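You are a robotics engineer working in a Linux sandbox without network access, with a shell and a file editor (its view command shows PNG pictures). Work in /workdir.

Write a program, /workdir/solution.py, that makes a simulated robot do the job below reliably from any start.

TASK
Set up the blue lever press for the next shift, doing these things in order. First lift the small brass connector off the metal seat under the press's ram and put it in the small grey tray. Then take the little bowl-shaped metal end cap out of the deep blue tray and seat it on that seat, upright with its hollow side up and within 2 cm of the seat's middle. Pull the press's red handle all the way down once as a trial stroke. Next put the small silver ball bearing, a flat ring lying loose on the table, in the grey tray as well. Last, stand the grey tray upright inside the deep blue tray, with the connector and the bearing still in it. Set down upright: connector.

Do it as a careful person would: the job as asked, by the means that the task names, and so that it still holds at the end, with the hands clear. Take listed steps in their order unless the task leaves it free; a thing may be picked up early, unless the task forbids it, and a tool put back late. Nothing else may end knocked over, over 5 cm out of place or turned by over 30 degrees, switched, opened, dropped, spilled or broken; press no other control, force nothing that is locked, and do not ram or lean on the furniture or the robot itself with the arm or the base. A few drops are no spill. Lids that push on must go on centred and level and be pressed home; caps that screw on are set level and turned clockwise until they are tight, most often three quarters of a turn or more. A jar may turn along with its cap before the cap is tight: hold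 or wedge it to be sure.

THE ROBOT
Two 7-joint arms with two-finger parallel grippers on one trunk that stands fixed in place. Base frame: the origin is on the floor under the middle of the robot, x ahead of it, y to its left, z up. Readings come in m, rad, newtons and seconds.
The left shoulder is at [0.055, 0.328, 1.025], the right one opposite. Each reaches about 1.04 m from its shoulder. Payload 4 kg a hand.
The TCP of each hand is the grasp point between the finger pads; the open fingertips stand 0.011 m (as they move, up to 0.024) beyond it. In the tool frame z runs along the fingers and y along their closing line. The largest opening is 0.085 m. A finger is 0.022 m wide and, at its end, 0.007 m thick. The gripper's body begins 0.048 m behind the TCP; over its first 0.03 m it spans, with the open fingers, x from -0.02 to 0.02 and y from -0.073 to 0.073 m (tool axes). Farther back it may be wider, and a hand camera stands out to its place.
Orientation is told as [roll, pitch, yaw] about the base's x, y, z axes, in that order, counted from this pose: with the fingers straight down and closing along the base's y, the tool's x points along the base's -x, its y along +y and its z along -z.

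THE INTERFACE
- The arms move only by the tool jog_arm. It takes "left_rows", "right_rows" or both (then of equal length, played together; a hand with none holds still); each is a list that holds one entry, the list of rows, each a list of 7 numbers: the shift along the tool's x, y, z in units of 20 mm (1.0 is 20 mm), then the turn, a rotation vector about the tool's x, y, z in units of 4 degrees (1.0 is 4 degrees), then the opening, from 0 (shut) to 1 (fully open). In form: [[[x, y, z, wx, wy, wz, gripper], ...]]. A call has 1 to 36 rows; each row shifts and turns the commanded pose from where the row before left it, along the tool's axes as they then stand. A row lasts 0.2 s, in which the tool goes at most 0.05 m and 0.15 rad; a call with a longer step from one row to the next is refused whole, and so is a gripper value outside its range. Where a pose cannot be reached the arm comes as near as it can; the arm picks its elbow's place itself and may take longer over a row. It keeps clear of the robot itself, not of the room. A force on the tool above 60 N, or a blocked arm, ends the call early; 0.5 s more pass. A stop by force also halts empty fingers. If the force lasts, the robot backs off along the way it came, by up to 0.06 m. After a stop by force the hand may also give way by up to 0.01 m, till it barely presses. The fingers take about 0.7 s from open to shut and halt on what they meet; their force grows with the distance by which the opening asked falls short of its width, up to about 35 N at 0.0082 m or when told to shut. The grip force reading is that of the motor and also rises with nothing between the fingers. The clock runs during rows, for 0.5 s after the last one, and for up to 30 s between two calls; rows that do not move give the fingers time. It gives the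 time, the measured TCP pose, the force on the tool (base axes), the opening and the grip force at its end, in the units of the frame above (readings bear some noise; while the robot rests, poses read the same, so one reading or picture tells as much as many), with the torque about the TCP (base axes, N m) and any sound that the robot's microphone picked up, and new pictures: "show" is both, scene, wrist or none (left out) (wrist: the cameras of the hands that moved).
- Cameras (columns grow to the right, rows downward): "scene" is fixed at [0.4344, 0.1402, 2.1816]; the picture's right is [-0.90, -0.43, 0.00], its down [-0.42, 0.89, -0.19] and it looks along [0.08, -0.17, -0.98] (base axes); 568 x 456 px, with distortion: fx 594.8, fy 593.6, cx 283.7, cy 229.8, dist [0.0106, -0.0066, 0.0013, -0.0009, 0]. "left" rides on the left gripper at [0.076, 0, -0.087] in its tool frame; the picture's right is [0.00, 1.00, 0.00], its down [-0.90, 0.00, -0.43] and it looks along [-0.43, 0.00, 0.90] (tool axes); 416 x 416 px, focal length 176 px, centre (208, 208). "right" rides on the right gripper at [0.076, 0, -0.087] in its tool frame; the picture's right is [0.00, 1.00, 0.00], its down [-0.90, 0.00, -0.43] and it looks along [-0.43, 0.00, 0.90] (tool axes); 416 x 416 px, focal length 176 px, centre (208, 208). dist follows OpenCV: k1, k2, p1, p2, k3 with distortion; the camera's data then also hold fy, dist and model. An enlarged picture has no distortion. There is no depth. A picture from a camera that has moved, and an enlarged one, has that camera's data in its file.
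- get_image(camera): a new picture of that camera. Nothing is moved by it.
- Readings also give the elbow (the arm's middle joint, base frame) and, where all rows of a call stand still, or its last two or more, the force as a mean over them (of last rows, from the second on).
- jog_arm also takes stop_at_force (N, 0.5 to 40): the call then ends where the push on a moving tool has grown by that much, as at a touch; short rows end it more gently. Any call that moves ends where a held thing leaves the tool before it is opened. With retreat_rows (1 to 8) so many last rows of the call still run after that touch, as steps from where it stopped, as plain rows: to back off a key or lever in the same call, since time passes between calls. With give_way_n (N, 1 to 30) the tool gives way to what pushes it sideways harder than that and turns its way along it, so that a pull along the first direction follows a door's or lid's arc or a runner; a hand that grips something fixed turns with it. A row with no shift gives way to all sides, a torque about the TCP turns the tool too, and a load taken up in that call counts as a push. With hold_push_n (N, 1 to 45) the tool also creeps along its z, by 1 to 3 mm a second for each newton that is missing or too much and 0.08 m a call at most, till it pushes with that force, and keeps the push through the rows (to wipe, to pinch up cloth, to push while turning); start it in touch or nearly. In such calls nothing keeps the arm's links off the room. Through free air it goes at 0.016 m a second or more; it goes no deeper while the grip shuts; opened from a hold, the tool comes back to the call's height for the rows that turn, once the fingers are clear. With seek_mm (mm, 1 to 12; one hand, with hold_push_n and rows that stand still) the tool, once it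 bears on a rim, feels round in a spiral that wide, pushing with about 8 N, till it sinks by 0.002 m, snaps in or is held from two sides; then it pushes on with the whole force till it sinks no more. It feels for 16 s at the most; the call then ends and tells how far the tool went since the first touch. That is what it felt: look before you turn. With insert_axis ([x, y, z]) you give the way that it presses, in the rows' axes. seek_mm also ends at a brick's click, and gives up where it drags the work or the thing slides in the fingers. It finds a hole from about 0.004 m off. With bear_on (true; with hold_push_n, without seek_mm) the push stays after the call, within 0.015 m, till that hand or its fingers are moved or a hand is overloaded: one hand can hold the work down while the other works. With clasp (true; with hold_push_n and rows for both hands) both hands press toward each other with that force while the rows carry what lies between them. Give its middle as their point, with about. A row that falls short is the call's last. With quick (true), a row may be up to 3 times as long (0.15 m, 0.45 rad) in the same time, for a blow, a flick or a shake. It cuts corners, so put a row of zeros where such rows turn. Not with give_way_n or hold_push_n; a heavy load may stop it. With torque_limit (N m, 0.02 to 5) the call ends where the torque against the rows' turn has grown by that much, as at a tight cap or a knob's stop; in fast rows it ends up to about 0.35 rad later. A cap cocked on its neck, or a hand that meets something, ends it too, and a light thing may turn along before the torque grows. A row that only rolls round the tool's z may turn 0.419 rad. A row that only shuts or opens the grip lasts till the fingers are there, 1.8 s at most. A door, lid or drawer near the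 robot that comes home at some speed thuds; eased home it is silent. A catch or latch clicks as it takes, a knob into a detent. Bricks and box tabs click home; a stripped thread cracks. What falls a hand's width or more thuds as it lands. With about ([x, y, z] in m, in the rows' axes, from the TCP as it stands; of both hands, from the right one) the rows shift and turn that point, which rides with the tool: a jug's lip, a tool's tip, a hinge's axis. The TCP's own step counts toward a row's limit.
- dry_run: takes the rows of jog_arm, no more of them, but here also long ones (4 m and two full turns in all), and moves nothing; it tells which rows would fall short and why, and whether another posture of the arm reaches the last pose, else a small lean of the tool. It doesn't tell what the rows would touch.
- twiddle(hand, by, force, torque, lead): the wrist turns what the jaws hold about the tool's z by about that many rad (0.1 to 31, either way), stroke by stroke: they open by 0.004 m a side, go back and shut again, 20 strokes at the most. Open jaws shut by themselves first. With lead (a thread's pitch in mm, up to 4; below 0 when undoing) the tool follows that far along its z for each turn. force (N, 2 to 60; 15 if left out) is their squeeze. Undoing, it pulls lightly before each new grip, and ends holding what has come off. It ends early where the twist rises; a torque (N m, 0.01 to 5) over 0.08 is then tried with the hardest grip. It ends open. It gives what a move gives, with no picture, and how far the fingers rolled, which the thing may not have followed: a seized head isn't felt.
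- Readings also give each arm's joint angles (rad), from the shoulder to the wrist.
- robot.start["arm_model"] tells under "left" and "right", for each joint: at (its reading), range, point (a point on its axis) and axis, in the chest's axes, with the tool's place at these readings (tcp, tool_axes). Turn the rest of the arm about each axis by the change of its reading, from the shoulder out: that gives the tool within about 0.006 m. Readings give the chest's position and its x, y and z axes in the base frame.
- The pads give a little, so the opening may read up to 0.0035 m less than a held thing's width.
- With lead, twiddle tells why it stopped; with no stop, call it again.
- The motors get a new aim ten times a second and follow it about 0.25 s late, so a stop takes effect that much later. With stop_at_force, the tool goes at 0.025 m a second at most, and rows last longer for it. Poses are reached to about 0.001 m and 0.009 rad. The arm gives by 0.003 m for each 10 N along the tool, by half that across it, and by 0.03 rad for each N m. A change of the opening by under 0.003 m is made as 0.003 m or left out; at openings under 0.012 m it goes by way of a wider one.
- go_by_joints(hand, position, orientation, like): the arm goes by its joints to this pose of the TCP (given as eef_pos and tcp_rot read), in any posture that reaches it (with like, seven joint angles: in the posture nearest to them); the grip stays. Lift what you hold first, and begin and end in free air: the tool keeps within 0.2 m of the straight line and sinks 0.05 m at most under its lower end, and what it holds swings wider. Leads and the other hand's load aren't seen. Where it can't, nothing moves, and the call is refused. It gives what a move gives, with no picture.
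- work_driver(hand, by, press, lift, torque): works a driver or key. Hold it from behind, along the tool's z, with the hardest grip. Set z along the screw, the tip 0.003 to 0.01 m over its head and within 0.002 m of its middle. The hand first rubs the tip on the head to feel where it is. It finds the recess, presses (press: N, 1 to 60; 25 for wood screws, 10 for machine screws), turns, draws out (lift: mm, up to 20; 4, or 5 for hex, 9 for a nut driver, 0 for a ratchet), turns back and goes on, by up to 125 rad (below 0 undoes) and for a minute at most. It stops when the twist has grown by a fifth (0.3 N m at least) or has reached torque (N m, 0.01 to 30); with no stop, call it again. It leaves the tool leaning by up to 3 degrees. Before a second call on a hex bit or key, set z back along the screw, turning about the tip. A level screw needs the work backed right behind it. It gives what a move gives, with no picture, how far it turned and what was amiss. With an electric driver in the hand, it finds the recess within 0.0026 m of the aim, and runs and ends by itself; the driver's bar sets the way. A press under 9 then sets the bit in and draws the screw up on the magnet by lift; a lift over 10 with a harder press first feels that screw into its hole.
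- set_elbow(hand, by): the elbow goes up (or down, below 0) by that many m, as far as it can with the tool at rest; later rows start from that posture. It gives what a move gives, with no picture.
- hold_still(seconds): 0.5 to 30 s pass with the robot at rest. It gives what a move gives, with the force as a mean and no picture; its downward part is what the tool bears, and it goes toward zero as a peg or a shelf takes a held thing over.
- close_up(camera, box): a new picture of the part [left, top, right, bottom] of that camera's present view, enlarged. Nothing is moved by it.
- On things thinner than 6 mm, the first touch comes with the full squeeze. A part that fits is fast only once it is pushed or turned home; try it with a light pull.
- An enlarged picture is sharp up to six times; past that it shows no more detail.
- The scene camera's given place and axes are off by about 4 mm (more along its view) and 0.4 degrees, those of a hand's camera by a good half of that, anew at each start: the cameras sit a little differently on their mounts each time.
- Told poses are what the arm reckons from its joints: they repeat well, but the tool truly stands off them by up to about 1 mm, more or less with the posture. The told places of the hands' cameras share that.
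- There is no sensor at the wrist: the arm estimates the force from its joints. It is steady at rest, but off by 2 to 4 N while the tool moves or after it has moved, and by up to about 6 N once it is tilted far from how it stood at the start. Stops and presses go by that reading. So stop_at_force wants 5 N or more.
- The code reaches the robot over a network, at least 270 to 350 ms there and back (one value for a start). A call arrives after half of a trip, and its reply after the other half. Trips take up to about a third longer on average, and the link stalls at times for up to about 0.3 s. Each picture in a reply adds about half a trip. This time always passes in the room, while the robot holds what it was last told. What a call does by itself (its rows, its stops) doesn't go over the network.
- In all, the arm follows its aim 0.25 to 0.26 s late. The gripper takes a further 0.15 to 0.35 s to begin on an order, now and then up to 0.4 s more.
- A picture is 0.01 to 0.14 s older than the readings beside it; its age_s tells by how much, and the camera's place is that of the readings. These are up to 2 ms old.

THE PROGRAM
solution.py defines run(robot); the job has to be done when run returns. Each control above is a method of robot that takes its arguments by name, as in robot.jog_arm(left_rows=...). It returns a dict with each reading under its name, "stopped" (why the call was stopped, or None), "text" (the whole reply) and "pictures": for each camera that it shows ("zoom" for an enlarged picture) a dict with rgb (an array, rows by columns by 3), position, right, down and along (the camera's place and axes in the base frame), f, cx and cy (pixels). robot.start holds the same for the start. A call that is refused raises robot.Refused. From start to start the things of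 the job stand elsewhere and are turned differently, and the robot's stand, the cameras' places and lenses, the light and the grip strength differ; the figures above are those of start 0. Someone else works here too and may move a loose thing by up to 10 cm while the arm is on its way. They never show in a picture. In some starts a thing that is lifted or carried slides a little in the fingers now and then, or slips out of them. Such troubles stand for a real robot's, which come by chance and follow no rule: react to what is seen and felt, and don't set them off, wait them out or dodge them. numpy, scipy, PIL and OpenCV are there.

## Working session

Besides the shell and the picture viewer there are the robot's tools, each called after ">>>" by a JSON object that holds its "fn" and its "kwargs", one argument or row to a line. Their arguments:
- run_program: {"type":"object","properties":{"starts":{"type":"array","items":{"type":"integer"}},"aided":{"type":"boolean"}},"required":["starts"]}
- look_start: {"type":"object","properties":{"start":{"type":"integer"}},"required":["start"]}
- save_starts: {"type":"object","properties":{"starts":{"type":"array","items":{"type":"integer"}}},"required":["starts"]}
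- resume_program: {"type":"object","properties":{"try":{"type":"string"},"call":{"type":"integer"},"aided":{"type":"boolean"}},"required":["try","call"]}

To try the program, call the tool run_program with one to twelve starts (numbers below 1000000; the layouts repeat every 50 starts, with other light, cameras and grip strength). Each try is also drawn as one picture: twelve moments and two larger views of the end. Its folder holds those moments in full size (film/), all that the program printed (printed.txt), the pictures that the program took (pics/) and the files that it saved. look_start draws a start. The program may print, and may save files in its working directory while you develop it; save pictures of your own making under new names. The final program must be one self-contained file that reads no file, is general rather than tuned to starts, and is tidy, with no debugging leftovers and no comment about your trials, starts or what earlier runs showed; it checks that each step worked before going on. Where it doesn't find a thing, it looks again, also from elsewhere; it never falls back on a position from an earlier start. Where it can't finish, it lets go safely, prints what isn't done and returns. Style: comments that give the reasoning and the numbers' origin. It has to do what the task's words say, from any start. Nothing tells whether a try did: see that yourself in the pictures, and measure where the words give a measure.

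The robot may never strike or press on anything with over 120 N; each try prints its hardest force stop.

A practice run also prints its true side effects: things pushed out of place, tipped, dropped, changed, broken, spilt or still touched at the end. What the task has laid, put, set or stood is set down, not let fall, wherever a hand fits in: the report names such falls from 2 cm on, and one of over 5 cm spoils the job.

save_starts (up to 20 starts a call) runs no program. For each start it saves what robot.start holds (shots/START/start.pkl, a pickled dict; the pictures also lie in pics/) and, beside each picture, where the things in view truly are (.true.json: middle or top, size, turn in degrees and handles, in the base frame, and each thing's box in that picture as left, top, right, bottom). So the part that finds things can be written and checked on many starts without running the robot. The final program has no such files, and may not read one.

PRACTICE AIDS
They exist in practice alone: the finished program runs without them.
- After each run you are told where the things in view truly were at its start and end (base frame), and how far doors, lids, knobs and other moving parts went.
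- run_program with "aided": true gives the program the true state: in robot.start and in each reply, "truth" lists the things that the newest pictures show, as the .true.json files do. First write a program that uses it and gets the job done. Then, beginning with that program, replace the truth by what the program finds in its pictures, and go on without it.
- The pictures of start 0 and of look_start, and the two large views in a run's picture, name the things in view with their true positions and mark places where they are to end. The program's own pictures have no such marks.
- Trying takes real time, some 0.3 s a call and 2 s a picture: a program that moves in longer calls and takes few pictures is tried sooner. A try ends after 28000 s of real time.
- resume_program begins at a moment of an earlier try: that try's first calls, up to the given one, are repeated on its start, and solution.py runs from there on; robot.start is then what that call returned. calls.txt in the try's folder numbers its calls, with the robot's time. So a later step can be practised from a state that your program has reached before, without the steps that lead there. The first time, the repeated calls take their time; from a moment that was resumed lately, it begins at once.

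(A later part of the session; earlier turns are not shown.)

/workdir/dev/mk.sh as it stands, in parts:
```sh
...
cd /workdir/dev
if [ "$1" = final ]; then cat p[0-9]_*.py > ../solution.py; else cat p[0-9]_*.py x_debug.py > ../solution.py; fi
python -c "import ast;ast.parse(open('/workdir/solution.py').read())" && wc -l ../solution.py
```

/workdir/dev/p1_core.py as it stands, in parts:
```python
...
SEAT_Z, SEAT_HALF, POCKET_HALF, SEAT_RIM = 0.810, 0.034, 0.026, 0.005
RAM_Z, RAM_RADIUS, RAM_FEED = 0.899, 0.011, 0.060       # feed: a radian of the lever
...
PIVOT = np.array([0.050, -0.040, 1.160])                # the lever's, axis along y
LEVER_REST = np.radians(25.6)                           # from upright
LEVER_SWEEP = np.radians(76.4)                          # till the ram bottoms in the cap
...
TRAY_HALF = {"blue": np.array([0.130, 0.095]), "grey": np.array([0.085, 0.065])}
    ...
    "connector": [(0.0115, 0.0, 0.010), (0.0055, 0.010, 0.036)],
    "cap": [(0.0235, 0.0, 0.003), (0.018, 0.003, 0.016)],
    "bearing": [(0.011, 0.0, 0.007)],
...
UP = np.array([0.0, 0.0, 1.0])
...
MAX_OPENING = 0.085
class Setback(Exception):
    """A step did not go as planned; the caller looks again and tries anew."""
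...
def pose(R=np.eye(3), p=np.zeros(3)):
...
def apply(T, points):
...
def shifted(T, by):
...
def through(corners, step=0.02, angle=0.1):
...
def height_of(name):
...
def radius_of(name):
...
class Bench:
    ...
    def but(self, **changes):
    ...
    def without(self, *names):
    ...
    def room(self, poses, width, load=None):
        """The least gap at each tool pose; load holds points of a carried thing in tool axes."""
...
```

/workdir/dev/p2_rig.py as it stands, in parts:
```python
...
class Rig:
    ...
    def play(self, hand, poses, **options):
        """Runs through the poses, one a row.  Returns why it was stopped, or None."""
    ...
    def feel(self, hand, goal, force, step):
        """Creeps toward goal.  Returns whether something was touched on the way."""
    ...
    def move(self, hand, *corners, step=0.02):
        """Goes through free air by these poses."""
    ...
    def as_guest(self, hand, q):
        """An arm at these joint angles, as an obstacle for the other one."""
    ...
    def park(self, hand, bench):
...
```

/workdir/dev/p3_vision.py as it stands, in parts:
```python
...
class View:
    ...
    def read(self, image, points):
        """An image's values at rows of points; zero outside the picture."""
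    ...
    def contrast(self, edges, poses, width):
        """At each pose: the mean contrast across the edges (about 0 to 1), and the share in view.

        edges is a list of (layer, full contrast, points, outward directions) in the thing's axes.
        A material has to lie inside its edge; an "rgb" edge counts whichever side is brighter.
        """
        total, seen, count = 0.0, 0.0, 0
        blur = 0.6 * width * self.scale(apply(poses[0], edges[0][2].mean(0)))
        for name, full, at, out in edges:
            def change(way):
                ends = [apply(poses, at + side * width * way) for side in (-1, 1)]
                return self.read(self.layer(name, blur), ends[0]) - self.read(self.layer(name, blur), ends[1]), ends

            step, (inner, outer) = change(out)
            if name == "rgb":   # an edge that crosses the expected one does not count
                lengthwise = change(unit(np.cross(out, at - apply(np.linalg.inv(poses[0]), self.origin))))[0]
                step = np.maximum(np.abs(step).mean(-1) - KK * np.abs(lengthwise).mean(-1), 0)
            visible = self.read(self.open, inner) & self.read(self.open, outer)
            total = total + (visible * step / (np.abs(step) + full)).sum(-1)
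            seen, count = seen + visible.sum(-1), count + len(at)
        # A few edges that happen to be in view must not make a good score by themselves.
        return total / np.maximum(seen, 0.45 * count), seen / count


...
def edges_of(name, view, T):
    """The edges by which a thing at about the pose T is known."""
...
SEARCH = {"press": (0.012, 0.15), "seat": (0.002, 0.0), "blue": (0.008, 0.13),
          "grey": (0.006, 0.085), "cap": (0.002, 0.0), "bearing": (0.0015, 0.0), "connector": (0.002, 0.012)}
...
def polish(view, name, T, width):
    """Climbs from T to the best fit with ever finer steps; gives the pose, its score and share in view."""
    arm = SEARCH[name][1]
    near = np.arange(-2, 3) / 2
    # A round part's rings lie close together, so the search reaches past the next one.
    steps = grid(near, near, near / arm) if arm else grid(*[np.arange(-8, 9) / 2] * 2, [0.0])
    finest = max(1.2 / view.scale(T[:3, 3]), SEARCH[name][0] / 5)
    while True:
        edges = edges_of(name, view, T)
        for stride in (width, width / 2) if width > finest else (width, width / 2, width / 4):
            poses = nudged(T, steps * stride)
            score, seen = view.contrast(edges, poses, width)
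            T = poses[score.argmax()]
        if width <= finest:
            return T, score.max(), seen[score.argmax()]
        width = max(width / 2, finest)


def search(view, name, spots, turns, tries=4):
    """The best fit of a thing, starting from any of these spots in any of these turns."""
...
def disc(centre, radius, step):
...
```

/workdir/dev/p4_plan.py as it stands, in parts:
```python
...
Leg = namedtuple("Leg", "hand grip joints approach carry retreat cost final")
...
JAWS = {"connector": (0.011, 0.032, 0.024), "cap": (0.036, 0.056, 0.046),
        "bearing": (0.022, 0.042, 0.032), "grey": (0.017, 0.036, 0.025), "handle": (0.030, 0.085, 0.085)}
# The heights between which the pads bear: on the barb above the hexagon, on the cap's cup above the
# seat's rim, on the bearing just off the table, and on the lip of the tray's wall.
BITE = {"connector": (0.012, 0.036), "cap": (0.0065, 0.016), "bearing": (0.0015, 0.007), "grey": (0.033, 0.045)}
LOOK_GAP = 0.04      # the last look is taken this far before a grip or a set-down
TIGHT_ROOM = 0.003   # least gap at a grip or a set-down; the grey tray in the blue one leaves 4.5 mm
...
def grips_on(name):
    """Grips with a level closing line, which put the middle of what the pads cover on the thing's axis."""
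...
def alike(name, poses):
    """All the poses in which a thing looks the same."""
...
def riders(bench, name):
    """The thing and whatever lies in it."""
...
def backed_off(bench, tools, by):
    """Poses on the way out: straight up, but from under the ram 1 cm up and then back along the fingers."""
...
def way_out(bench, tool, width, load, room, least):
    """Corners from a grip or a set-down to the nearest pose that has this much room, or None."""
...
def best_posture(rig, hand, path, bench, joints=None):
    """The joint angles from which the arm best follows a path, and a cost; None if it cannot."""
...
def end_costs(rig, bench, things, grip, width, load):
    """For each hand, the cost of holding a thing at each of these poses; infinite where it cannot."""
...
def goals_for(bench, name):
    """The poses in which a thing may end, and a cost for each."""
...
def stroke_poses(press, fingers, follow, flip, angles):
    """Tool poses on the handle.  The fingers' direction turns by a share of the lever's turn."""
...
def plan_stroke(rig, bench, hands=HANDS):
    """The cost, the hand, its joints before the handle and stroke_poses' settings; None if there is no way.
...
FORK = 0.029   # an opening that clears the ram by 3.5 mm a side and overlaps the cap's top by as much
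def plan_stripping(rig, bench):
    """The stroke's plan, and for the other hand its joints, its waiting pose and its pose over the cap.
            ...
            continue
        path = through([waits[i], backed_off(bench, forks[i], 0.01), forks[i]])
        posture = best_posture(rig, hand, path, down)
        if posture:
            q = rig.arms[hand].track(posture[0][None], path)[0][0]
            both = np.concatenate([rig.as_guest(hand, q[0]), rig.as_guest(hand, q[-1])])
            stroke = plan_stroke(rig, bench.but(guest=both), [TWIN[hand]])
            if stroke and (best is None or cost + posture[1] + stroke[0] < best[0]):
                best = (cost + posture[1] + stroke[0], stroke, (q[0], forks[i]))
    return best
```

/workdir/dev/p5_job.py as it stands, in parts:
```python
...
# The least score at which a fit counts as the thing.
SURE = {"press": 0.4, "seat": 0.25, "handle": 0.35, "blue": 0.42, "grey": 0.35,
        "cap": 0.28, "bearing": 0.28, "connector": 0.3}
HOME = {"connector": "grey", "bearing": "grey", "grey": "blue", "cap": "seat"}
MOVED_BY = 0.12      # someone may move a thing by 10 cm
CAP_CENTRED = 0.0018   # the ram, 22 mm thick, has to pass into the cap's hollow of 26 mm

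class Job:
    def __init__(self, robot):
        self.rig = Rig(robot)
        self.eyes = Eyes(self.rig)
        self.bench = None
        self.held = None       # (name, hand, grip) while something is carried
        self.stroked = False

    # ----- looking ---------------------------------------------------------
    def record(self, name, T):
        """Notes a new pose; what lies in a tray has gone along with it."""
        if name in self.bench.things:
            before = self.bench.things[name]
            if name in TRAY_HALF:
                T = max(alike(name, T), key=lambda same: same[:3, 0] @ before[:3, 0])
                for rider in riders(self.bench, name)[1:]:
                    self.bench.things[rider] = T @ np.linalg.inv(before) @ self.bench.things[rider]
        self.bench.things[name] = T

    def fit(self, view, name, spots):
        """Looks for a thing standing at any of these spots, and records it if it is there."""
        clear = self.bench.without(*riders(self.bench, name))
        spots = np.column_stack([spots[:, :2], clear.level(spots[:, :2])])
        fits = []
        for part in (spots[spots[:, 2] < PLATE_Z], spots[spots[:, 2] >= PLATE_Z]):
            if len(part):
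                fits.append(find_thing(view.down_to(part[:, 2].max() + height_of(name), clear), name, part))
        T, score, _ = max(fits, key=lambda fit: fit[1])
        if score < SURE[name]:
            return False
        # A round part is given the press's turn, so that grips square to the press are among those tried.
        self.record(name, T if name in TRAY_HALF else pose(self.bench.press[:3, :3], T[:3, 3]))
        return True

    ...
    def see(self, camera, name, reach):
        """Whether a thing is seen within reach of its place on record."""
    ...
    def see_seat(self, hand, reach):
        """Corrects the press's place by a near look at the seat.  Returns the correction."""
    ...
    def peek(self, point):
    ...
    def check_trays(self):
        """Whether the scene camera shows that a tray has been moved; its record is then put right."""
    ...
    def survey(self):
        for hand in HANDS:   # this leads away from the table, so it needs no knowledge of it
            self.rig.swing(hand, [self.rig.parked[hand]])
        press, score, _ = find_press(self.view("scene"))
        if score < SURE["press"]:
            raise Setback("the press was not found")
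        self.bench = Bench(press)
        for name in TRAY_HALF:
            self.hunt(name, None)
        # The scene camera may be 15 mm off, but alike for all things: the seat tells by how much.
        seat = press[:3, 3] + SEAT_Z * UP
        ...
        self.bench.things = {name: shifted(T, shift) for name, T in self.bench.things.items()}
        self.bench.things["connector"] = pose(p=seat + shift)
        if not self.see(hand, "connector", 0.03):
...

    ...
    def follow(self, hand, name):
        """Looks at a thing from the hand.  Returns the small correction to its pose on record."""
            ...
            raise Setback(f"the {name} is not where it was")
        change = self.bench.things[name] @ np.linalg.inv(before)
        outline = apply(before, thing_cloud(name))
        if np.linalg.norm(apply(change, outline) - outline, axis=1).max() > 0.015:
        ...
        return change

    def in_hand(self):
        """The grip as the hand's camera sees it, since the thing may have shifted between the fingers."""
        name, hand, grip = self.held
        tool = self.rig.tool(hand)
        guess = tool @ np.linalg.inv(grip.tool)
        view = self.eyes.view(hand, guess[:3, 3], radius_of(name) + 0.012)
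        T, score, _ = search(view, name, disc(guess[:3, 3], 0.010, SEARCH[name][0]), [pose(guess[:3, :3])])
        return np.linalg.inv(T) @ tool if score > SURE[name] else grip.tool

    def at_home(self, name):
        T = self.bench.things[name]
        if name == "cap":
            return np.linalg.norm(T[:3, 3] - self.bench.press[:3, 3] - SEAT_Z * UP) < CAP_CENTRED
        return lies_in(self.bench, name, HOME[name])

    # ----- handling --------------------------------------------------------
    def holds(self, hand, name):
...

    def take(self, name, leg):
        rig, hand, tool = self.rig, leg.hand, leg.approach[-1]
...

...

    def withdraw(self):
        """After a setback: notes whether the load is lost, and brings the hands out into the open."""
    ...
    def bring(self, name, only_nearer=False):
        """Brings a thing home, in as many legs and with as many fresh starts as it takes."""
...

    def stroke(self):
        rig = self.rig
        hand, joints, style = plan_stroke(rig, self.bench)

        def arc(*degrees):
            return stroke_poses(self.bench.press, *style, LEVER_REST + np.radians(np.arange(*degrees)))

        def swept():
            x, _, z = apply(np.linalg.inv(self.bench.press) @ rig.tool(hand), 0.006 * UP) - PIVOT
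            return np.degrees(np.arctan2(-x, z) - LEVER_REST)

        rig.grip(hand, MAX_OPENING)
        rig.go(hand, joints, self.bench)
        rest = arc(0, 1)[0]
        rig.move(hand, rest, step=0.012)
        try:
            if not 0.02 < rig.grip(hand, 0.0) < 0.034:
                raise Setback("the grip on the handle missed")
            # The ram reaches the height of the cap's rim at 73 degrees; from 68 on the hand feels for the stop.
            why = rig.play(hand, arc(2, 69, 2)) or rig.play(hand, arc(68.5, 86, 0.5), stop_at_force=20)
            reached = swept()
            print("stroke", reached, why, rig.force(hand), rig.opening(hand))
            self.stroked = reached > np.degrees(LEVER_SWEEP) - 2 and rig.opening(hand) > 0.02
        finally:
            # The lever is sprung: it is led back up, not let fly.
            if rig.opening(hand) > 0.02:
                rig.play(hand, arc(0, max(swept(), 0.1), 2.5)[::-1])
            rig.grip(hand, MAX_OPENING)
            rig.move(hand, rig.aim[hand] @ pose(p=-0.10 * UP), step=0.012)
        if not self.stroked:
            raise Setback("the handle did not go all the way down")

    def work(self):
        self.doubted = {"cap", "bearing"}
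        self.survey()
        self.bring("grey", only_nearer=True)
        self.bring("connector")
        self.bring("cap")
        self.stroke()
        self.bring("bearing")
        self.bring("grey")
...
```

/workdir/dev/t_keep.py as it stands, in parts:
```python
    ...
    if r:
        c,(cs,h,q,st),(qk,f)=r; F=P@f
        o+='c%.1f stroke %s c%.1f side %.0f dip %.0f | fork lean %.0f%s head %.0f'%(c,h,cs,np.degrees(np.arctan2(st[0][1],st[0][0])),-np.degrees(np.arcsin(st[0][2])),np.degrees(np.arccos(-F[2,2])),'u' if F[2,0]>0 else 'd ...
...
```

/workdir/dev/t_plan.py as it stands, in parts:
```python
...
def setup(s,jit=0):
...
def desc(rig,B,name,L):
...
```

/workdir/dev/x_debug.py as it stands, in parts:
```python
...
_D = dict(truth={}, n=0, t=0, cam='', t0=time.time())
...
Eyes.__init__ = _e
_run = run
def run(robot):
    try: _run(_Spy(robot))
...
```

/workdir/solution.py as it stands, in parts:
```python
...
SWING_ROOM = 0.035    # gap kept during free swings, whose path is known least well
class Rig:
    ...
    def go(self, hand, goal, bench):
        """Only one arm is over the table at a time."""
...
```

```bash
cd /workdir/dev; python - <<'E'
s=open('p3_vision.py').read()
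s=s.replace("KK = 2\n","").replace("KK * np.abs","2 * np.abs").replace("np.arange(-8, 9) / 2] * 2","np.arange(-12, 13) / 2] * 2")
open('p3_vision.py','w').write(s)
s=open('p1_core.py').read()
s=s.replace('"cap": [(0.0235, 0.0, 0.003), (0.018, 0.003, 0.016)]','"cap": [(0.0235, 0.0, 0.007), (0.019, 0.007, 0.016)]')
open('p1_core.py','w').write(s)
s=open('p4_plan.py').read()
s=s.replace('"cap": (0.0065, 0.016)','"cap": (0.008, 0.016)').replace("on the cap's cup above the\n# seat's rim,","on the cap's cup above its\n# flange,")
s+='''

HANGING_Z = RAM_Z - 0.011   # the foot of a cap that is stuck on the raised ram


def plan_unhanging(rig, bench):
    """A leg that draws the cap down off the ram and puts it back on the seat."""
    clear, (_, wide, loose) = bench.without("cap"), JAWS["cap"]
    seats, rise = goals_for(bench, "cap")[0], (HANGING_Z - SEAT_Z) * UP
    options = []
    for grip in grips_on("cap"):
        high, low = (end_costs(rig, clear, shifted(seats, by), grip, wide, None) for by in (rise, 0.0))
        options += [(grip.cost + high[hand][i] + low[hand][i], hand, grip, seat @ grip.tool)
                    for hand in HANDS for i, seat in enumerate(seats) if np.isfinite(high[hand][i] + low[hand][i])]
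    for cost, hand, grip, put in sorted(options, key=lambda option: option[0])[:60]:
        take = shifted(put, rise)
        approach = way_out(clear, take, wide, None, SWING_ROOM + 0.01, 0.10)
        retreat = way_out(clear, put, loose, None, SWING_ROOM + 0.01, 0.10)
        if approach and retreat:
            approach = [*approach[::-1], take]
            carry = [shifted(take, -0.02 * UP), backed_off(bench, put, LOOK_GAP), backed_off(bench, put, 0.01), put]
            posture = best_posture(rig, hand, through(approach + carry + retreat, 0.04, 0.15), clear)
            if posture:
                return Leg(hand, grip, posture[0], approach, carry, retreat, cost, True)
    raise Setback("no way to take the cap off the ram was found")
'''
open('p4_plan.py','w').write(s)

s=open('p5_job.py').read()
s=s.replace('''SURE = {"press": 0.4, "seat": 0.25, "handle": 0.35, "blue": 0.42, "grey": 0.35,
        "cap": 0.28, "bearing": 0.28, "connector": 0.3}''','''SURE = {"press": 0.4, "seat": 0.25, "blue": 0.38, "grey": 0.32, "cap": 0.28, "bearing": 0.28, "connector": 0.3}''')
s=s.replace("CAP_CENTRED = 0.0018 ","CAP_CENTRED = 0.0015 ")
s=s.replace('''        self.stroked = False

''','''        self.doubted = {"cap", "bearing"}   # things that have to be looked for before the next plan
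        self.stroked = False

''',1)
s=s.replace('''        self.doubted = {"cap", "bearing"}
        self.survey()''','''        self.survey()''')
s=s.replace('''        change = self.bench.things[name] @ np.linalg.inv(before)
''','''        change = self.bench.things[name] @ np.linalg.inv(before)
''')
s=s.replace('''        if name in self.bench.things:
            before = self.bench.things[name]
            if name in TRAY_HALF:
                T = max(alike(name, T), key=lambda same: same[:3, 0] @ before[:3, 0])
                for rider in riders(self.bench, name)[1:]:
                    self.bench.things[rider] = T @ np.linalg.inv(before) @ self.bench.things[rider]
        self.bench.things[name] = T
''','''        if name in TRAY_HALF and name in self.bench.things:
            before = self.bench.things[name]
            T = max(alike(name, T), key=lambda same: same[:3, 0] @ before[:3, 0])
            for rider in riders(self.bench, name)[1:]:
                self.record(rider, T @ np.linalg.inv(before) @ self.bench.things[rider])
        # A round part is given the press's turn, so that grips square to the press are among those tried.
        self.bench.things[name] = T if name in TRAY_HALF else pose(self.bench.press[:3, :3], T[:3, 3])
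''')
s=s.replace('''        # A round part is given the press's turn, so that grips square to the press are among those tried.
        self.record(name, T if name in TRAY_HALF else pose(self.bench.press[:3, :3], T[:3, 3]))
''','''        self.record(name, T)
''')
s=s.replace('''        self.bench.things["connector"] = pose(p=seat + shift)''','''        self.record("connector", pose(p=seat + shift))''')
i=s.index("    def in_hand(self):"); j=s.index("    def at_home(self")
s=s[:i]+'''    def in_hand(self):
        """The grip as the hand's camera sees it, since the thing may have slid between the fingers."""
        name, hand, grip = self.held
        tool = self.rig.tool(hand)
        guess = tool @ np.linalg.inv(grip.tool)
        view = self.eyes.view(hand, guess[:3, 3], radius_of(name) + 0.012)
        T, score, _ = search(view, name, disc(guess[:3, 3], 0.010, SEARCH[name][0]), [pose(guess[:3, :3])])
        if T is None:
            return grip.tool
        # Its size in the picture tells how far along the line of sight it is.
        sight = T[:3, 3] + height_of(name) * UP - view.origin
        T, score, _ = max((polish(view, name, shifted(T, sight * drop / -sight[2]), 0.0)
                           for drop in np.arange(-0.002, 0.0071, 0.001)), key=lambda fit: fit[1])
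        return np.linalg.inv(T) @ tool if score > SURE[name] else grip.tool

'''+s[j:]
i=s.index("    def take(self"); j=s.index("    def withdraw(self")
s=s[:i]+'''    def take(self, name, leg, landmark=None):
        rig, hand, tool = self.rig, leg.hand, leg.approach[-1]
        rig.grip(hand, JAWS[name][1])
        rig.go(hand, leg.joints, self.bench)
        if self.check_trays():
            raise Setback("a tray has been moved")
        for gap in (LOOK_GAP, 0.0):
            tool = self.follow(hand, landmark or name) @ tool
            around = self.bench if name == "grey" else self.bench.without(name)
            if around.room(tool[None], JAWS[name][1])[0] < TIGHT_ROOM / 2:
                raise Setback(f"the grip on the {name} is too cramped")
            if gap:
                rig.move(hand, backed_off(self.bench, tool, gap), step=0.012)
        rig.move(hand, backed_off(self.bench, tool, 0.01), step=0.008)
        if rig.feel(hand, tool, 8, 0.003) and np.linalg.norm(rig.tool(hand)[:3, 3] - tool[:3, 3]) > 0.003:
            raise Setback(f"the fingers met something on the way to the {name}")
        rig.grip(hand, 0.0)
        if not self.holds(hand, name):
            self.doubted.add(name)
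            raise Setback(f"the grip on the {name} missed")
        self.held = (name, hand, leg.grip)
        rig.move(hand, shifted(rig.aim[hand], leg.carry[0][:3, 3] - leg.approach[-1][:3, 3]), step=0.003)

    def put(self, name, leg):
        rig, hand, tool = self.rig, leg.hand, leg.carry[-1]
        goal = tool @ np.linalg.inv(leg.grip.tool)
        rig.move(hand, *leg.carry[1:-2], step=0.015)
        if self.check_trays():
            raise Setback("a tray has been moved")
        if leg.final:
            goal = self.follow(hand, HOME[name]) @ goal
        tool = goal @ (self.in_hand() if leg.final and name in ("cap", "grey") else leg.grip.tool)
        above = backed_off(self.bench, tool, 0.01)
        if np.linalg.norm(tool[:2, 3] - self.bench.press[:2, 3]) < 0.075:
            rig.move(hand, above, step=0.008)
        else:
            rig.move(hand, shifted(above, (rig.aim[hand][2, 3] - above[2, 3]) * UP))
        # The force reading wanders by a few newtons, so a touch counts only when it comes twice.
        for goal_now, step in ((above, 0.005), (shifted(tool, -0.003 * UP), 0.0015)):
            if rig.feel(hand, goal_now, 6, step) and (rig.aim[hand][2, 3] < tool[2, 3] + 0.001
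                                                       or rig.feel(hand, goal_now, 6, 0.0015)):
                break
        if rig.tool(hand)[2, 3] > tool[2, 3] + 0.012:
            raise Setback(f"something is in the way of the {name}")
        if not self.holds(hand, name):
            raise Setback(f"the {name} slipped")
        rig.grip(hand, JAWS[name][2])
        self.held = None
        self.record(name, goal)
        drift = rig.aim[hand][:3, 3] - leg.carry[-1][:3, 3]
        rig.move(hand, *[shifted(T, drift) for T in leg.retreat], step=0.012)
        rig.grip(hand, 0.07)   # so that the camera sees past the fingers
        if name == "cap" and leg.final:
            self.follow(hand, "seat")
        self.follow(hand, name)

'''+s[j:]
i=s.index("    def stroke(self):")
s=s[:i]+'''    def stroke(self):
        """Pulls the handle down to its stop and leads it back."""
        rig, bench = self.rig, self.bench
        stroke, fork = plan_stripping(rig, bench) or (plan_stroke(rig, bench), None)
        if stroke is None:
            raise Setback("no way to pull the handle was found")
        hand, joints, style = stroke[1:]
        helper = TWIN[hand]

        def arc(*degrees):
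            return stroke_poses(bench.press, *style, LEVER_REST + np.radians(np.arange(*degrees)))

        def swept():
            x, _, z = apply(np.linalg.inv(bench.press) @ rig.tool(hand), 0.006 * UP) - PIVOT
            return np.degrees(np.arctan2(-x, z) - LEVER_REST)

        if fork:
            rig.grip(helper, 0.07)
            rig.go(helper, fork[0], bench)
            waiting, over = rig.aim[helper], self.follow(helper, "seat") @ fork[1]
            self.follow(helper, "cap")
            rig.grip(helper, FORK)
            bench = bench.but(guest=rig.as_guest(helper, rig.joints(helper)))
        rig.grip(hand, MAX_OPENING)
        rig.go(hand, joints, bench)
        rig.move(hand, arc(0, 1)[0], step=0.012)
        try:
            rig.grip(hand, 0.0)
            if not self.holds(hand, "handle"):
                raise Setback("the grip on the handle missed")
            # The ram reaches the cap at about 70 degrees; from there the hand feels for the stop.
            if not rig.play(hand, arc(2, 69, 2)):
                for _ in range(3):   # friction in the cap may feel like the stop
                    rig.play(hand, arc(swept() + 0.5, 84, 0.5), stop_at_force=18)
                    if swept() > np.degrees(LEVER_SWEEP) - 0.4:
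                        break
            self.stroked = swept() > 70 and self.holds(hand, "handle")
            if fork:
                rig.move(helper, backed_off(bench, over, 0.01), step=0.008)
                rig.feel(helper, over, 6, 0.002)
        finally:
            # The lever is sprung: it is led back up, not let fly, and slowly while the ram leaves the cap.
            if self.holds(hand, "handle"):
                back = arc(0, max(swept(), 0.1), 0.5)[::-1]
                rig.play(hand, np.concatenate([back[:20], back[20::5], back[-1:]]))
            rig.grip(hand, MAX_OPENING)
            rig.move(hand, rig.aim[hand] @ pose(p=-0.10 * UP), step=0.012)
        if fork:
            rig.move(helper, backed_off(bench, over, 0.01), waiting, step=0.008)
            rig.grip(helper, 0.07)
            rig.park(hand, bench)
        if not self.stroked:
            raise Setback("the handle did not go all the way down")
        viewer = helper if fork else self.peek(bench.press[:3, 3] + SEAT_Z * UP)
        self.see_seat(viewer, 0.008)
        if not self.see(viewer, "cap", 0.012):
            leg = plan_unhanging(rig, self.bench)
            self.bench = self.bench.without("cap")
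            self.take("cap", leg, "seat")
            self.put("cap", leg)

    def work(self):
        self.survey()
        self.bring("grey", only_nearer=True)
        self.bring("connector")
        self.bring("cap")
        self.stroke()
        self.bring("bearing")
        self.bring("grey")
        for hand in HANDS:
            self.rig.park(hand, self.bench)


def run(robot):
    Job(robot).work()
'''
open('p5_job.py','w').write(s)
s=open('p4_plan.py').read()
s=s.replace('''stroke, (q[0], forks[i]))
    return best
''','''stroke, (q[0], forks[i]))
    return best and best[1:]
''')
open('p4_plan.py','w').write(s)
s=open('p3_vision.py').read()
s=s.replace('''    while True:
        edges = edges_of(name, view, T)''','''    width = max(width, finest)
    while True:
        edges = edges_of(name, view, T)''')
open('p3_vision.py','w').write(s)
s=open('x_debug.py').read()
s=s.replace("_run = run\n",'''_ih = Job.in_hand
def _i(self):
    g = _ih(self); name, hand, grip = self.held; T = self.rig.tool(hand) @ np.linalg.inv(g); t = _D['truth'].get(name)
    print('   in hand: slid', (np.linalg.inv(self.rig.tool(hand) @ np.linalg.inv(grip.tool)) @ T)[:3, 3] * 1e3,
          t and 'err %s tilt %s' % ((T[:3, 3] - [*t['centre'][:2], t['foot_top_z'][0]]) * 1e3, t['tilt']))
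    return g
Job.in_hand = _i
_run = run
''')
open('x_debug.py','w').write(s)
E
./mk.sh; sed -i 's/c,(cs,h,q,st),(qk,f)=r/c=0;(cs,h,q,st),(qk,f)=r/' t_keep.py; python - <<'E'
from t_plan import *
for s in (15,0,2,9):
    rig,B=setup(s); B=B.without('connector'); t0=time.time(); L=plan_unhanging(rig,B); print(s,desc(rig,B,'cap',L),time.time()-t0)
E
```

```text
1744 ../solution.py
15 cap l65u c1.2 r17/19 0.1516857147216797
0 cap l65u c1.2 r17/15 0.10161471366882324
2 cap r65u c1.2 r17/15 0.1264948844909668
9 cap r65u c1.2 r17/15 0.11079692840576172
```

>>> {"fn": "run_program", "kwargs": {
  "starts": [0,2,15],
  "aided": true
}}

```text
start 0: the program ran to its end; ended at 280 s after 117 calls; force stops 0; side effects: none; picture: runs/009_start0/film.png
truly, at the start (base frame, m): hose connector middle [0.888, -0.017, 0.828], turned 18.0 degrees; ball bearing tray inside top [0.617, 0.227, 0.757], turned 17.0 degrees; end cap middle [0.513, -0.244, 0.765], turned 92.0 degrees; lever press nest top [0.88, -0.02, 0.81], turned -90.0 degrees; lever press handle middle [0.857, -0.06, 1.313], turned to -0.0 degrees (shut 0.0, open 80.0); ball bearing middle [0.55, 0.1, 0.753], turned 9.0 degrees; ball bearing tray middle [0.617, 0.227, 0.772], turned 17.0 degrees; end cap tray inside top [0.485, -0.244, 0.757], turned 94.0 degrees; end cap tray middle [0.485, -0.244, 0.805], turned 94.0 degrees
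truly, at the end (base frame, m): ball bearing tray inside top [0.617, 0.227, 0.757], turned 17.0 degrees; end cap middle [0.881, -0.019, 0.818], turned 105.0 degrees; lever press nest top [0.88, -0.02, 0.81], turned -90.0 degrees; lever press handle middle [0.857, -0.06, 1.313], turned to -0.0 degrees (shut 0.0, open 80.0); ball bearing middle [0.55, 0.1, 0.753], turned 9.0 degrees; ball bearing tray middle [0.617, 0.227, 0.772], turned 17.0 degrees; end cap tray inside top [0.485, -0.244, 0.757], turned 94.0 degrees; lever press ram middle [0.88, -0.02, 1.054], slid to -0.0 (shut 0.0, open 0.08); end cap tray middle [0.485, -0.244, 0.805], turned 94.0 degrees
truly, parts that move: lever press handle turns from 0 (shut) to 80 (open) degrees: -0 at the start, -0 to -0 on the way, -0 at the end; lever press ram slides from 0 (shut) to 80 (open) mm: -0 at the start, -0 to -0 on the way, -0 at the end
.2 TILT 1 dz 3
   in hand: slid [ 0.2552  0.9316 -1.0016] err [0.448  1.2063 2.1023] tilt 1
   #90 t212 jog_arm right [0.871, -0.0216, 0.8505] F [-1.2, 2.9, 0.7] op 0.0363 
   #91 t215 jog_arm right [0.8709, -0.0213, 0.8435] F [0.4, 2.9, 2.7] op 0.0363 stopped in row 9 (right hand): the force on the tool changed by as much as was asked; the commanded pose now lies on the row's line, as far along as t
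   #92 t217 jog_arm right [0.871, -0.0213, 0.8437] F [1.1, 2.7, 7.4] op 0.0363 
   #96 t223 see seat      rightz s0.62 v0.82 [ 0.8826 -0.0189  0.    ] err   2.6   1.1
   #97 t223 see cap       rightz s0.46 v1.00 [ 0.8831 -0.0181  0.81  ] err   2.1   0.9 dz 0
#97 t223 [402s] stroke 
   #110 t262 see seat      leftz  s0.55 v0.68 [ 0.8793 -0.0207  0.    ] err  -0.7  -0.7
   #111 t262 see cap       leftz  s0.46 v1.00 [ 0.8803 -0.0207  0.81  ] err  -0.7  -1.7 dz 0
Traceback (most recent call last):
  File "solution.py", line 565, in swing
    self.state = self.robot.go_by_joints(hand=hand, position=T[:3, 3].tolist(),
                 ~~~~~~~~~~~~~~~~~~~~~~~^^^^^^^^^^^^^^^^^^^^^^^^^^^^^^^^^^^^^^^
  File "solution.py", line 1686, in f
    out = getattr(s.r, k)(**kw); s.note(out); _D['n'] += 1
Refused: it found no way there; nothing moved

During handling of the above exception, another exception occurred:

Traceback (most recent call last):
  File "solution.py", line 1741, in run
    try: _run(_Spy(robot))
         ~~~~^^^^^^^^^^^^^
  File "solution.py", line 1669, in run
    Job(robot).work()
    ~~~~~~~~~~~~~~~^^
  File "solution.py", line 1661, in work
    self.stroke()
    ~~~~~~~~~~~^^
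  File "solution.py", line 1720, in f
    return g(self, *a, **k)
  File "solution.py", line 1619, in stroke
    rig.go(hand, joints, bench)
    ~~~~~~^^^^^^^^^^^^^^^^^^^^^
  File "solution.py", line 582, in go
    self.swing(hand, self.route(hand, goal, bench))
    ~~~~~~~~~~^^^^^^^^^^^^^^^^^^^^^^^^^^^^^^^^^^^^^
  File "solution.py", line 568, in swing
    raise Setback(f"the {hand} arm refused a swing: {why}")
<run_path>.Setback: the right arm refused a swing: it found no way there; nothing moved

END #116 t279 [486s]

start 2: the program ran to its end; ended at 342 s after 147 calls; force stops 0; side effects: none; picture: runs/009_start2/film.png
truly, at the start (base frame, m): hose connector middle [0.82, -0.212, 0.828], turned -45.0 degrees; ball bearing tray inside top [0.894, 0.135, 0.757], turned -119.0 degrees; end cap middle [0.427, -0.106, 0.765], turned -137.0 degrees; lever press nest top [0.82, -0.212, 0.81], turned -135.0 degrees; lever press handle middle [0.776, -0.224, 1.313], turned to -0.0 degrees (shut 0.0, open 80.0); ball bearing middle [0.65, 0.192, 0.753], turned -20.0 degrees; ball bearing tray middle [0.894, 0.135, 0.772], turned -119.0 degrees; end cap tray inside top [0.446, -0.127, 0.757], turned -134.0 degrees; end cap tray middle [0.446, -0.127, 0.805], turned -134.0 degrees
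truly, at the end (base frame, m): hose connector middle [0.6, 0.047, 0.775], turned -118.0 degrees; ball bearing tray inside top [0.606, 0.068, 0.757], turned 165.0 degrees; end cap middle [0.819, -0.212, 0.818], turned -157.0 degrees; lever press nest top [0.82, -0.212, 0.81], turned -135.0 degrees; lever press handle middle [0.776, -0.224, 1.313], turned to -0.0 degrees (shut 0.0, open 80.0); ball bearing middle [0.65, 0.192, 0.753], turned -20.0 degrees; ball bearing tray middle [0.606, 0.068, 0.772], turned 165.0 degrees; end cap tray inside top [0.446, -0.127, 0.757], turned -134.0 degrees; lever press ram middle [0.82, -0.212, 1.054], slid to -0.0 (shut 0.0, open 0.08); end cap tray middle [0.446, -0.127, 0.805], turned -134.0 degrees
truly, parts that move: lever press handle turns from 0 (shut) to 80 (open) degrees: -0 at the start, -0 to -0 on the way, -0 at the end; lever press ram slides from 0 (shut) to 80 (open) mm: -0 at the start, -0 to -0 on the way, -0 at the end
e commanded pose is now the measured one; looking again
#96 t211 [396s] withdraw 
   #99 t214 see cap       scenez s0.03 v0.26 [ 0.6722 -0.3892  0.75  ] err   4.2  23.8 dz 0
#99 t214 [407s] hunt cap
   #103 t226 see cap       scene  s0.45 v1.00 [ 0.6647 -0.4104  0.75  ] err  -3.3   2.6 dz 0
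   #104 t226 see cap       scenez s0.65 v1.00 [ 0.6668 -0.4113  0.75  ] err  -1.2   1.7 dz 0
   #104 t226 see cap       scenez s0.00 v0.00 None 
#104 t226 [453s] take cap right lean 55u cost 1.2 final True
   #111 t249 see cap       rightz s0.65 v1.00 [ 0.6674 -0.4123  0.75  ] err  -0.6   0.7 dz 0
   #113 t253 see cap       rightz s0.65 v1.00 [ 0.6677 -0.4124  0.75  ] err  -0.3   0.6 dz 0
   #115 t257 jog_arm right [0.6616, -0.4037, 0.7804] F [-2.1, -0.3, 2.0] op 0.0559 
   #116 shut: 0.0372 [-2.6 -0.6  1.8]
#117 t261 [535s] put cap right lean 55u cost 1.2 final True
   #120 t267 see seat      rightz s0.43 v0.39 [ 0.8183 -0.2108  0.    ] err  -1.7   1.2
   #121 t267 see cap       rightz s0.53 v0.84 [ 0.8007 -0.1984  0.8367] err  -0.3   0.6 dz -1
   in hand: slid [-0.3069  0.849   1.001 ] err [-0.6317  0.681  -0.2978] tilt 0
   #123 t274 jog_arm right [0.8094, -0.2056, 0.849] F [-2.0, 1.0, 0.6] op 0.0372 
   #124 t276 jog_arm right [0.8096, -0.2057, 0.8396] F [-1.0, 2.5, 4.1] op 0.0372 
   #128 t282 see seat      rightz s0.61 v0.81 [ 0.8193 -0.212   0.    ] err  -0.7   0.0
   #129 t282 see cap       rightz s0.47 v1.00 [ 0.8181 -0.2112  0.81  ] err  -0.9   0.8 dz 0
#129 t282 [596s] stroke 
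   #140 t317 see seat      leftz  s0.61 v0.77 [ 0.8206 -0.2137  0.    ] err   0.6  -1.7
   #141 t317 see cap       leftz  s0.43 v1.00 [ 0.8194 -0.2132  0.81  ] err   0.4  -1.2 dz 0
Traceback (most recent call last):
  File "solution.py", line 1741, in run
    try: _run(_Spy(robot))
         ~~~~^^^^^^^^^^^^^
  File "solution.py", line 1669, in run
    Job(robot).work()
    ~~~~~~~~~~~~~~~^^
  File "solution.py", line 1661, in work
    self.stroke()
    ~~~~~~~~~~~^^
  File "solution.py", line 1720, in f
    return g(self, *a, **k)
  File "solution.py", line 1619, in stroke
    rig.go(hand, joints, bench)
    ~~~~~~^^^^^^^^^^^^^^^^^^^^^
  File "solution.py", line 582, in go
    self.swing(hand, self.route(hand, goal, bench))
    ~~~~~~~~~~^^^^^^^^^^^^^^^^^^^^^^^^^^^^^^^^^^^^^
  File "solution.py", line 572, in swing
    raise Setback(f"the {hand} arm did not swing as planned: {self.state['stopped']}")
<run_path>.Setback: the right arm did not swing as planned: None

END #147 t342 [702s]

start 15: the program ran to its end; ended at 2448 s after 1147 calls; force stops 0; side effects: endcap tipped; endcap was dropped, not set down; picture: runs/009_start15/film.png
truly, at the start (base frame, m): hose connector middle [0.793, 0.416, 0.828], turned -111.0 degrees; ball bearing tray inside top [0.473, 0.652, 0.757], turned -17.0 degrees; end cap middle [0.454, 0.173, 0.765], turned 26.0 degrees; lever press nest top [0.78, 0.43, 0.81], turned -90.0 degrees; lever press handle middle [0.757, 0.39, 1.313], turned to -0.0 degrees (shut 0.0, open 80.0); ball bearing middle [0.286, 0.417, 0.753], turned -72.0 degrees; ball bearing tray middle [0.473, 0.652, 0.772], turned -17.0 degrees; end cap tray inside top [0.442, 0.199, 0.757], turned 29.0 degrees; end cap tray middle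 [0.442, 0.199, 0.805], turned 29.0 degrees; lever press ram middle [0.78, 0.43, 1.054], slid to -0.0 (shut 0.0, open 0.08)
truly, at the end (base frame, m): hose connector middle [0.48, 0.67, 0.775], turned -67.0 degrees; ball bearing tray inside top [0.473, 0.652, 0.757], turned -17.0 degrees; end cap middle [0.458, 0.212, 0.765], turned -37.0 degrees; lever press nest top [0.78, 0.43, 0.81], turned -90.0 degrees; lever press handle middle [0.757, 0.39, 1.313], turned to -0.0 degrees (shut 0.0, open 80.0); ball bearing middle [0.286, 0.417, 0.753], turned -72.0 degrees; ball bearing tray middle [0.473, 0.652, 0.772], turned -17.0 degrees; end cap tray inside top [0.442, 0.199, 0.757], turned 29.0 degrees; end cap tray middle [0.442, 0.199, 0.805], turned 29.0 degrees; plain trigger housing middle [0.321, -0.79, 0.765], turned 12.0 degrees
truly, parts that move: lever press handle turns from 0 (shut) to 80 (open) degrees: -0 at the start, -0 to -0 on the way, -0 at the end; lever press ram slides from 0 (shut) to 80 (open) mm: -0 at the start, -0 to -0 on the way, -0 at the end
 right  s0.16 v1.00 [0.5611 0.0806 0.75  ] err 103.1 -131.4 TILT 180 dz -7
#1103 t2343 [4951s] peek [0.5405 0.1775 0.757 ]
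   #1111 t2366 see cap       left   s0.20 v1.00 [0.4553 0.2087 0.757 ] err  -2.7  -3.3 TILT 180 dz 0
   #1111 t2366 see cap       left   s0.00 v0.00 None 
#1111 t2366 [4997s] peek [0.4053 0.0995 0.757 ]
   #1114 t2372 see cap       left   s0.21 v1.00 [0.4632 0.2094 0.757 ] err   5.2  -2.6 TILT 180 dz 0
   #1115 t2372 see cap       scenez s0.16 v0.69 [0.5193 0.581  0.757 ] err  61.3 369.0 TILT 180 dz 0
   #1115 t2372 see cap       scenez s0.00 v0.00 None 
#1115 t2372 [5011s] peek [0.4177 0.2614 0.757 ]
   #1120 t2388 see cap       left   s0.22 v1.00 [0.4606 0.2125 0.757 ] err   2.6   0.5 TILT 180 dz 0
   #1121 t2388 see cap       scenez s0.06 v0.76 [0.6676 0.3605 0.75  ] err 209.6 148.5 TILT 180 dz -7
   #1121 t2388 see cap       scenez s0.15 v0.57 [0.7717 0.4139 0.81  ] err 313.7 201.9 TILT 180 dz 53
#1121 t2388 [5045s] peek [0.3774 0.2399 0.757 ]
   #1124 t2394 see cap       left   s0.24 v1.00 [0.4618 0.2122 0.757 ] err   3.8   0.2 TILT 180 dz 0
#1124 t2394 [5056s] peek [0.3676 0.1181 0.757 ]
   #1128 t2403 see cap       left   s0.18 v1.00 [0.4591 0.2067 0.757 ] err   1.1  -5.3 TILT 180 dz 0
#1128 t2403 [5074s] peek [0.5452 0.2255 0.757 ]
   #1134 t2419 see cap       left   s0.21 v1.00 [0.4593 0.2128 0.757 ] err   1.3   0.8 TILT 180 dz 0
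   #1134 t2419 see cap       left   s0.00 v0.00 None 
#1134 t2419 [5106s] peek [0.452  0.2829 0.757 ]
   #1138 t2427 see cap       left   s0.23 v1.00 [0.457 0.211 0.757] err  -1.0  -1.0 TILT 180 dz 0
#1138 t2427 [5123s] peek [0.3441 0.1524 0.757 ]
   #1142 t2437 see cap       left   s0.18 v1.00 [0.458  0.2139 0.757 ] err  -0.0   1.9 TILT 180 dz 0
#1142 t2437 [5141s] peek [0.5278 0.2637 0.757 ]
   #1147 t2448 see cap       left   s0.23 v1.00 [0.4625 0.2124 0.757 ] err   4.5   0.4 TILT 180 dz 0
   #1147 t2448 see cap       left   s0.00 v0.00 None 
cap: the cap was not found; looking again
#1147 t2448 [5162s] withdraw 
Traceback (most recent call last):
  File "solution.py", line 1741, in run
    try: _run(_Spy(robot))
         ~~~~^^^^^^^^^^^^^
  File "solution.py", line 1669, in run
    Job(robot).work()
    ~~~~~~~~~~~~~~~^^
  File "solution.py", line 1660, in work
    self.bring("cap")
    ~~~~~~~~~~^^^^^^^
  File "solution.py", line 1593, in bring
    raise Setback(f"the {name} could not be brought to its place")
<run_path>.Setback: the cap could not be brought to its place

END #1147 t2448 [5162s]
```

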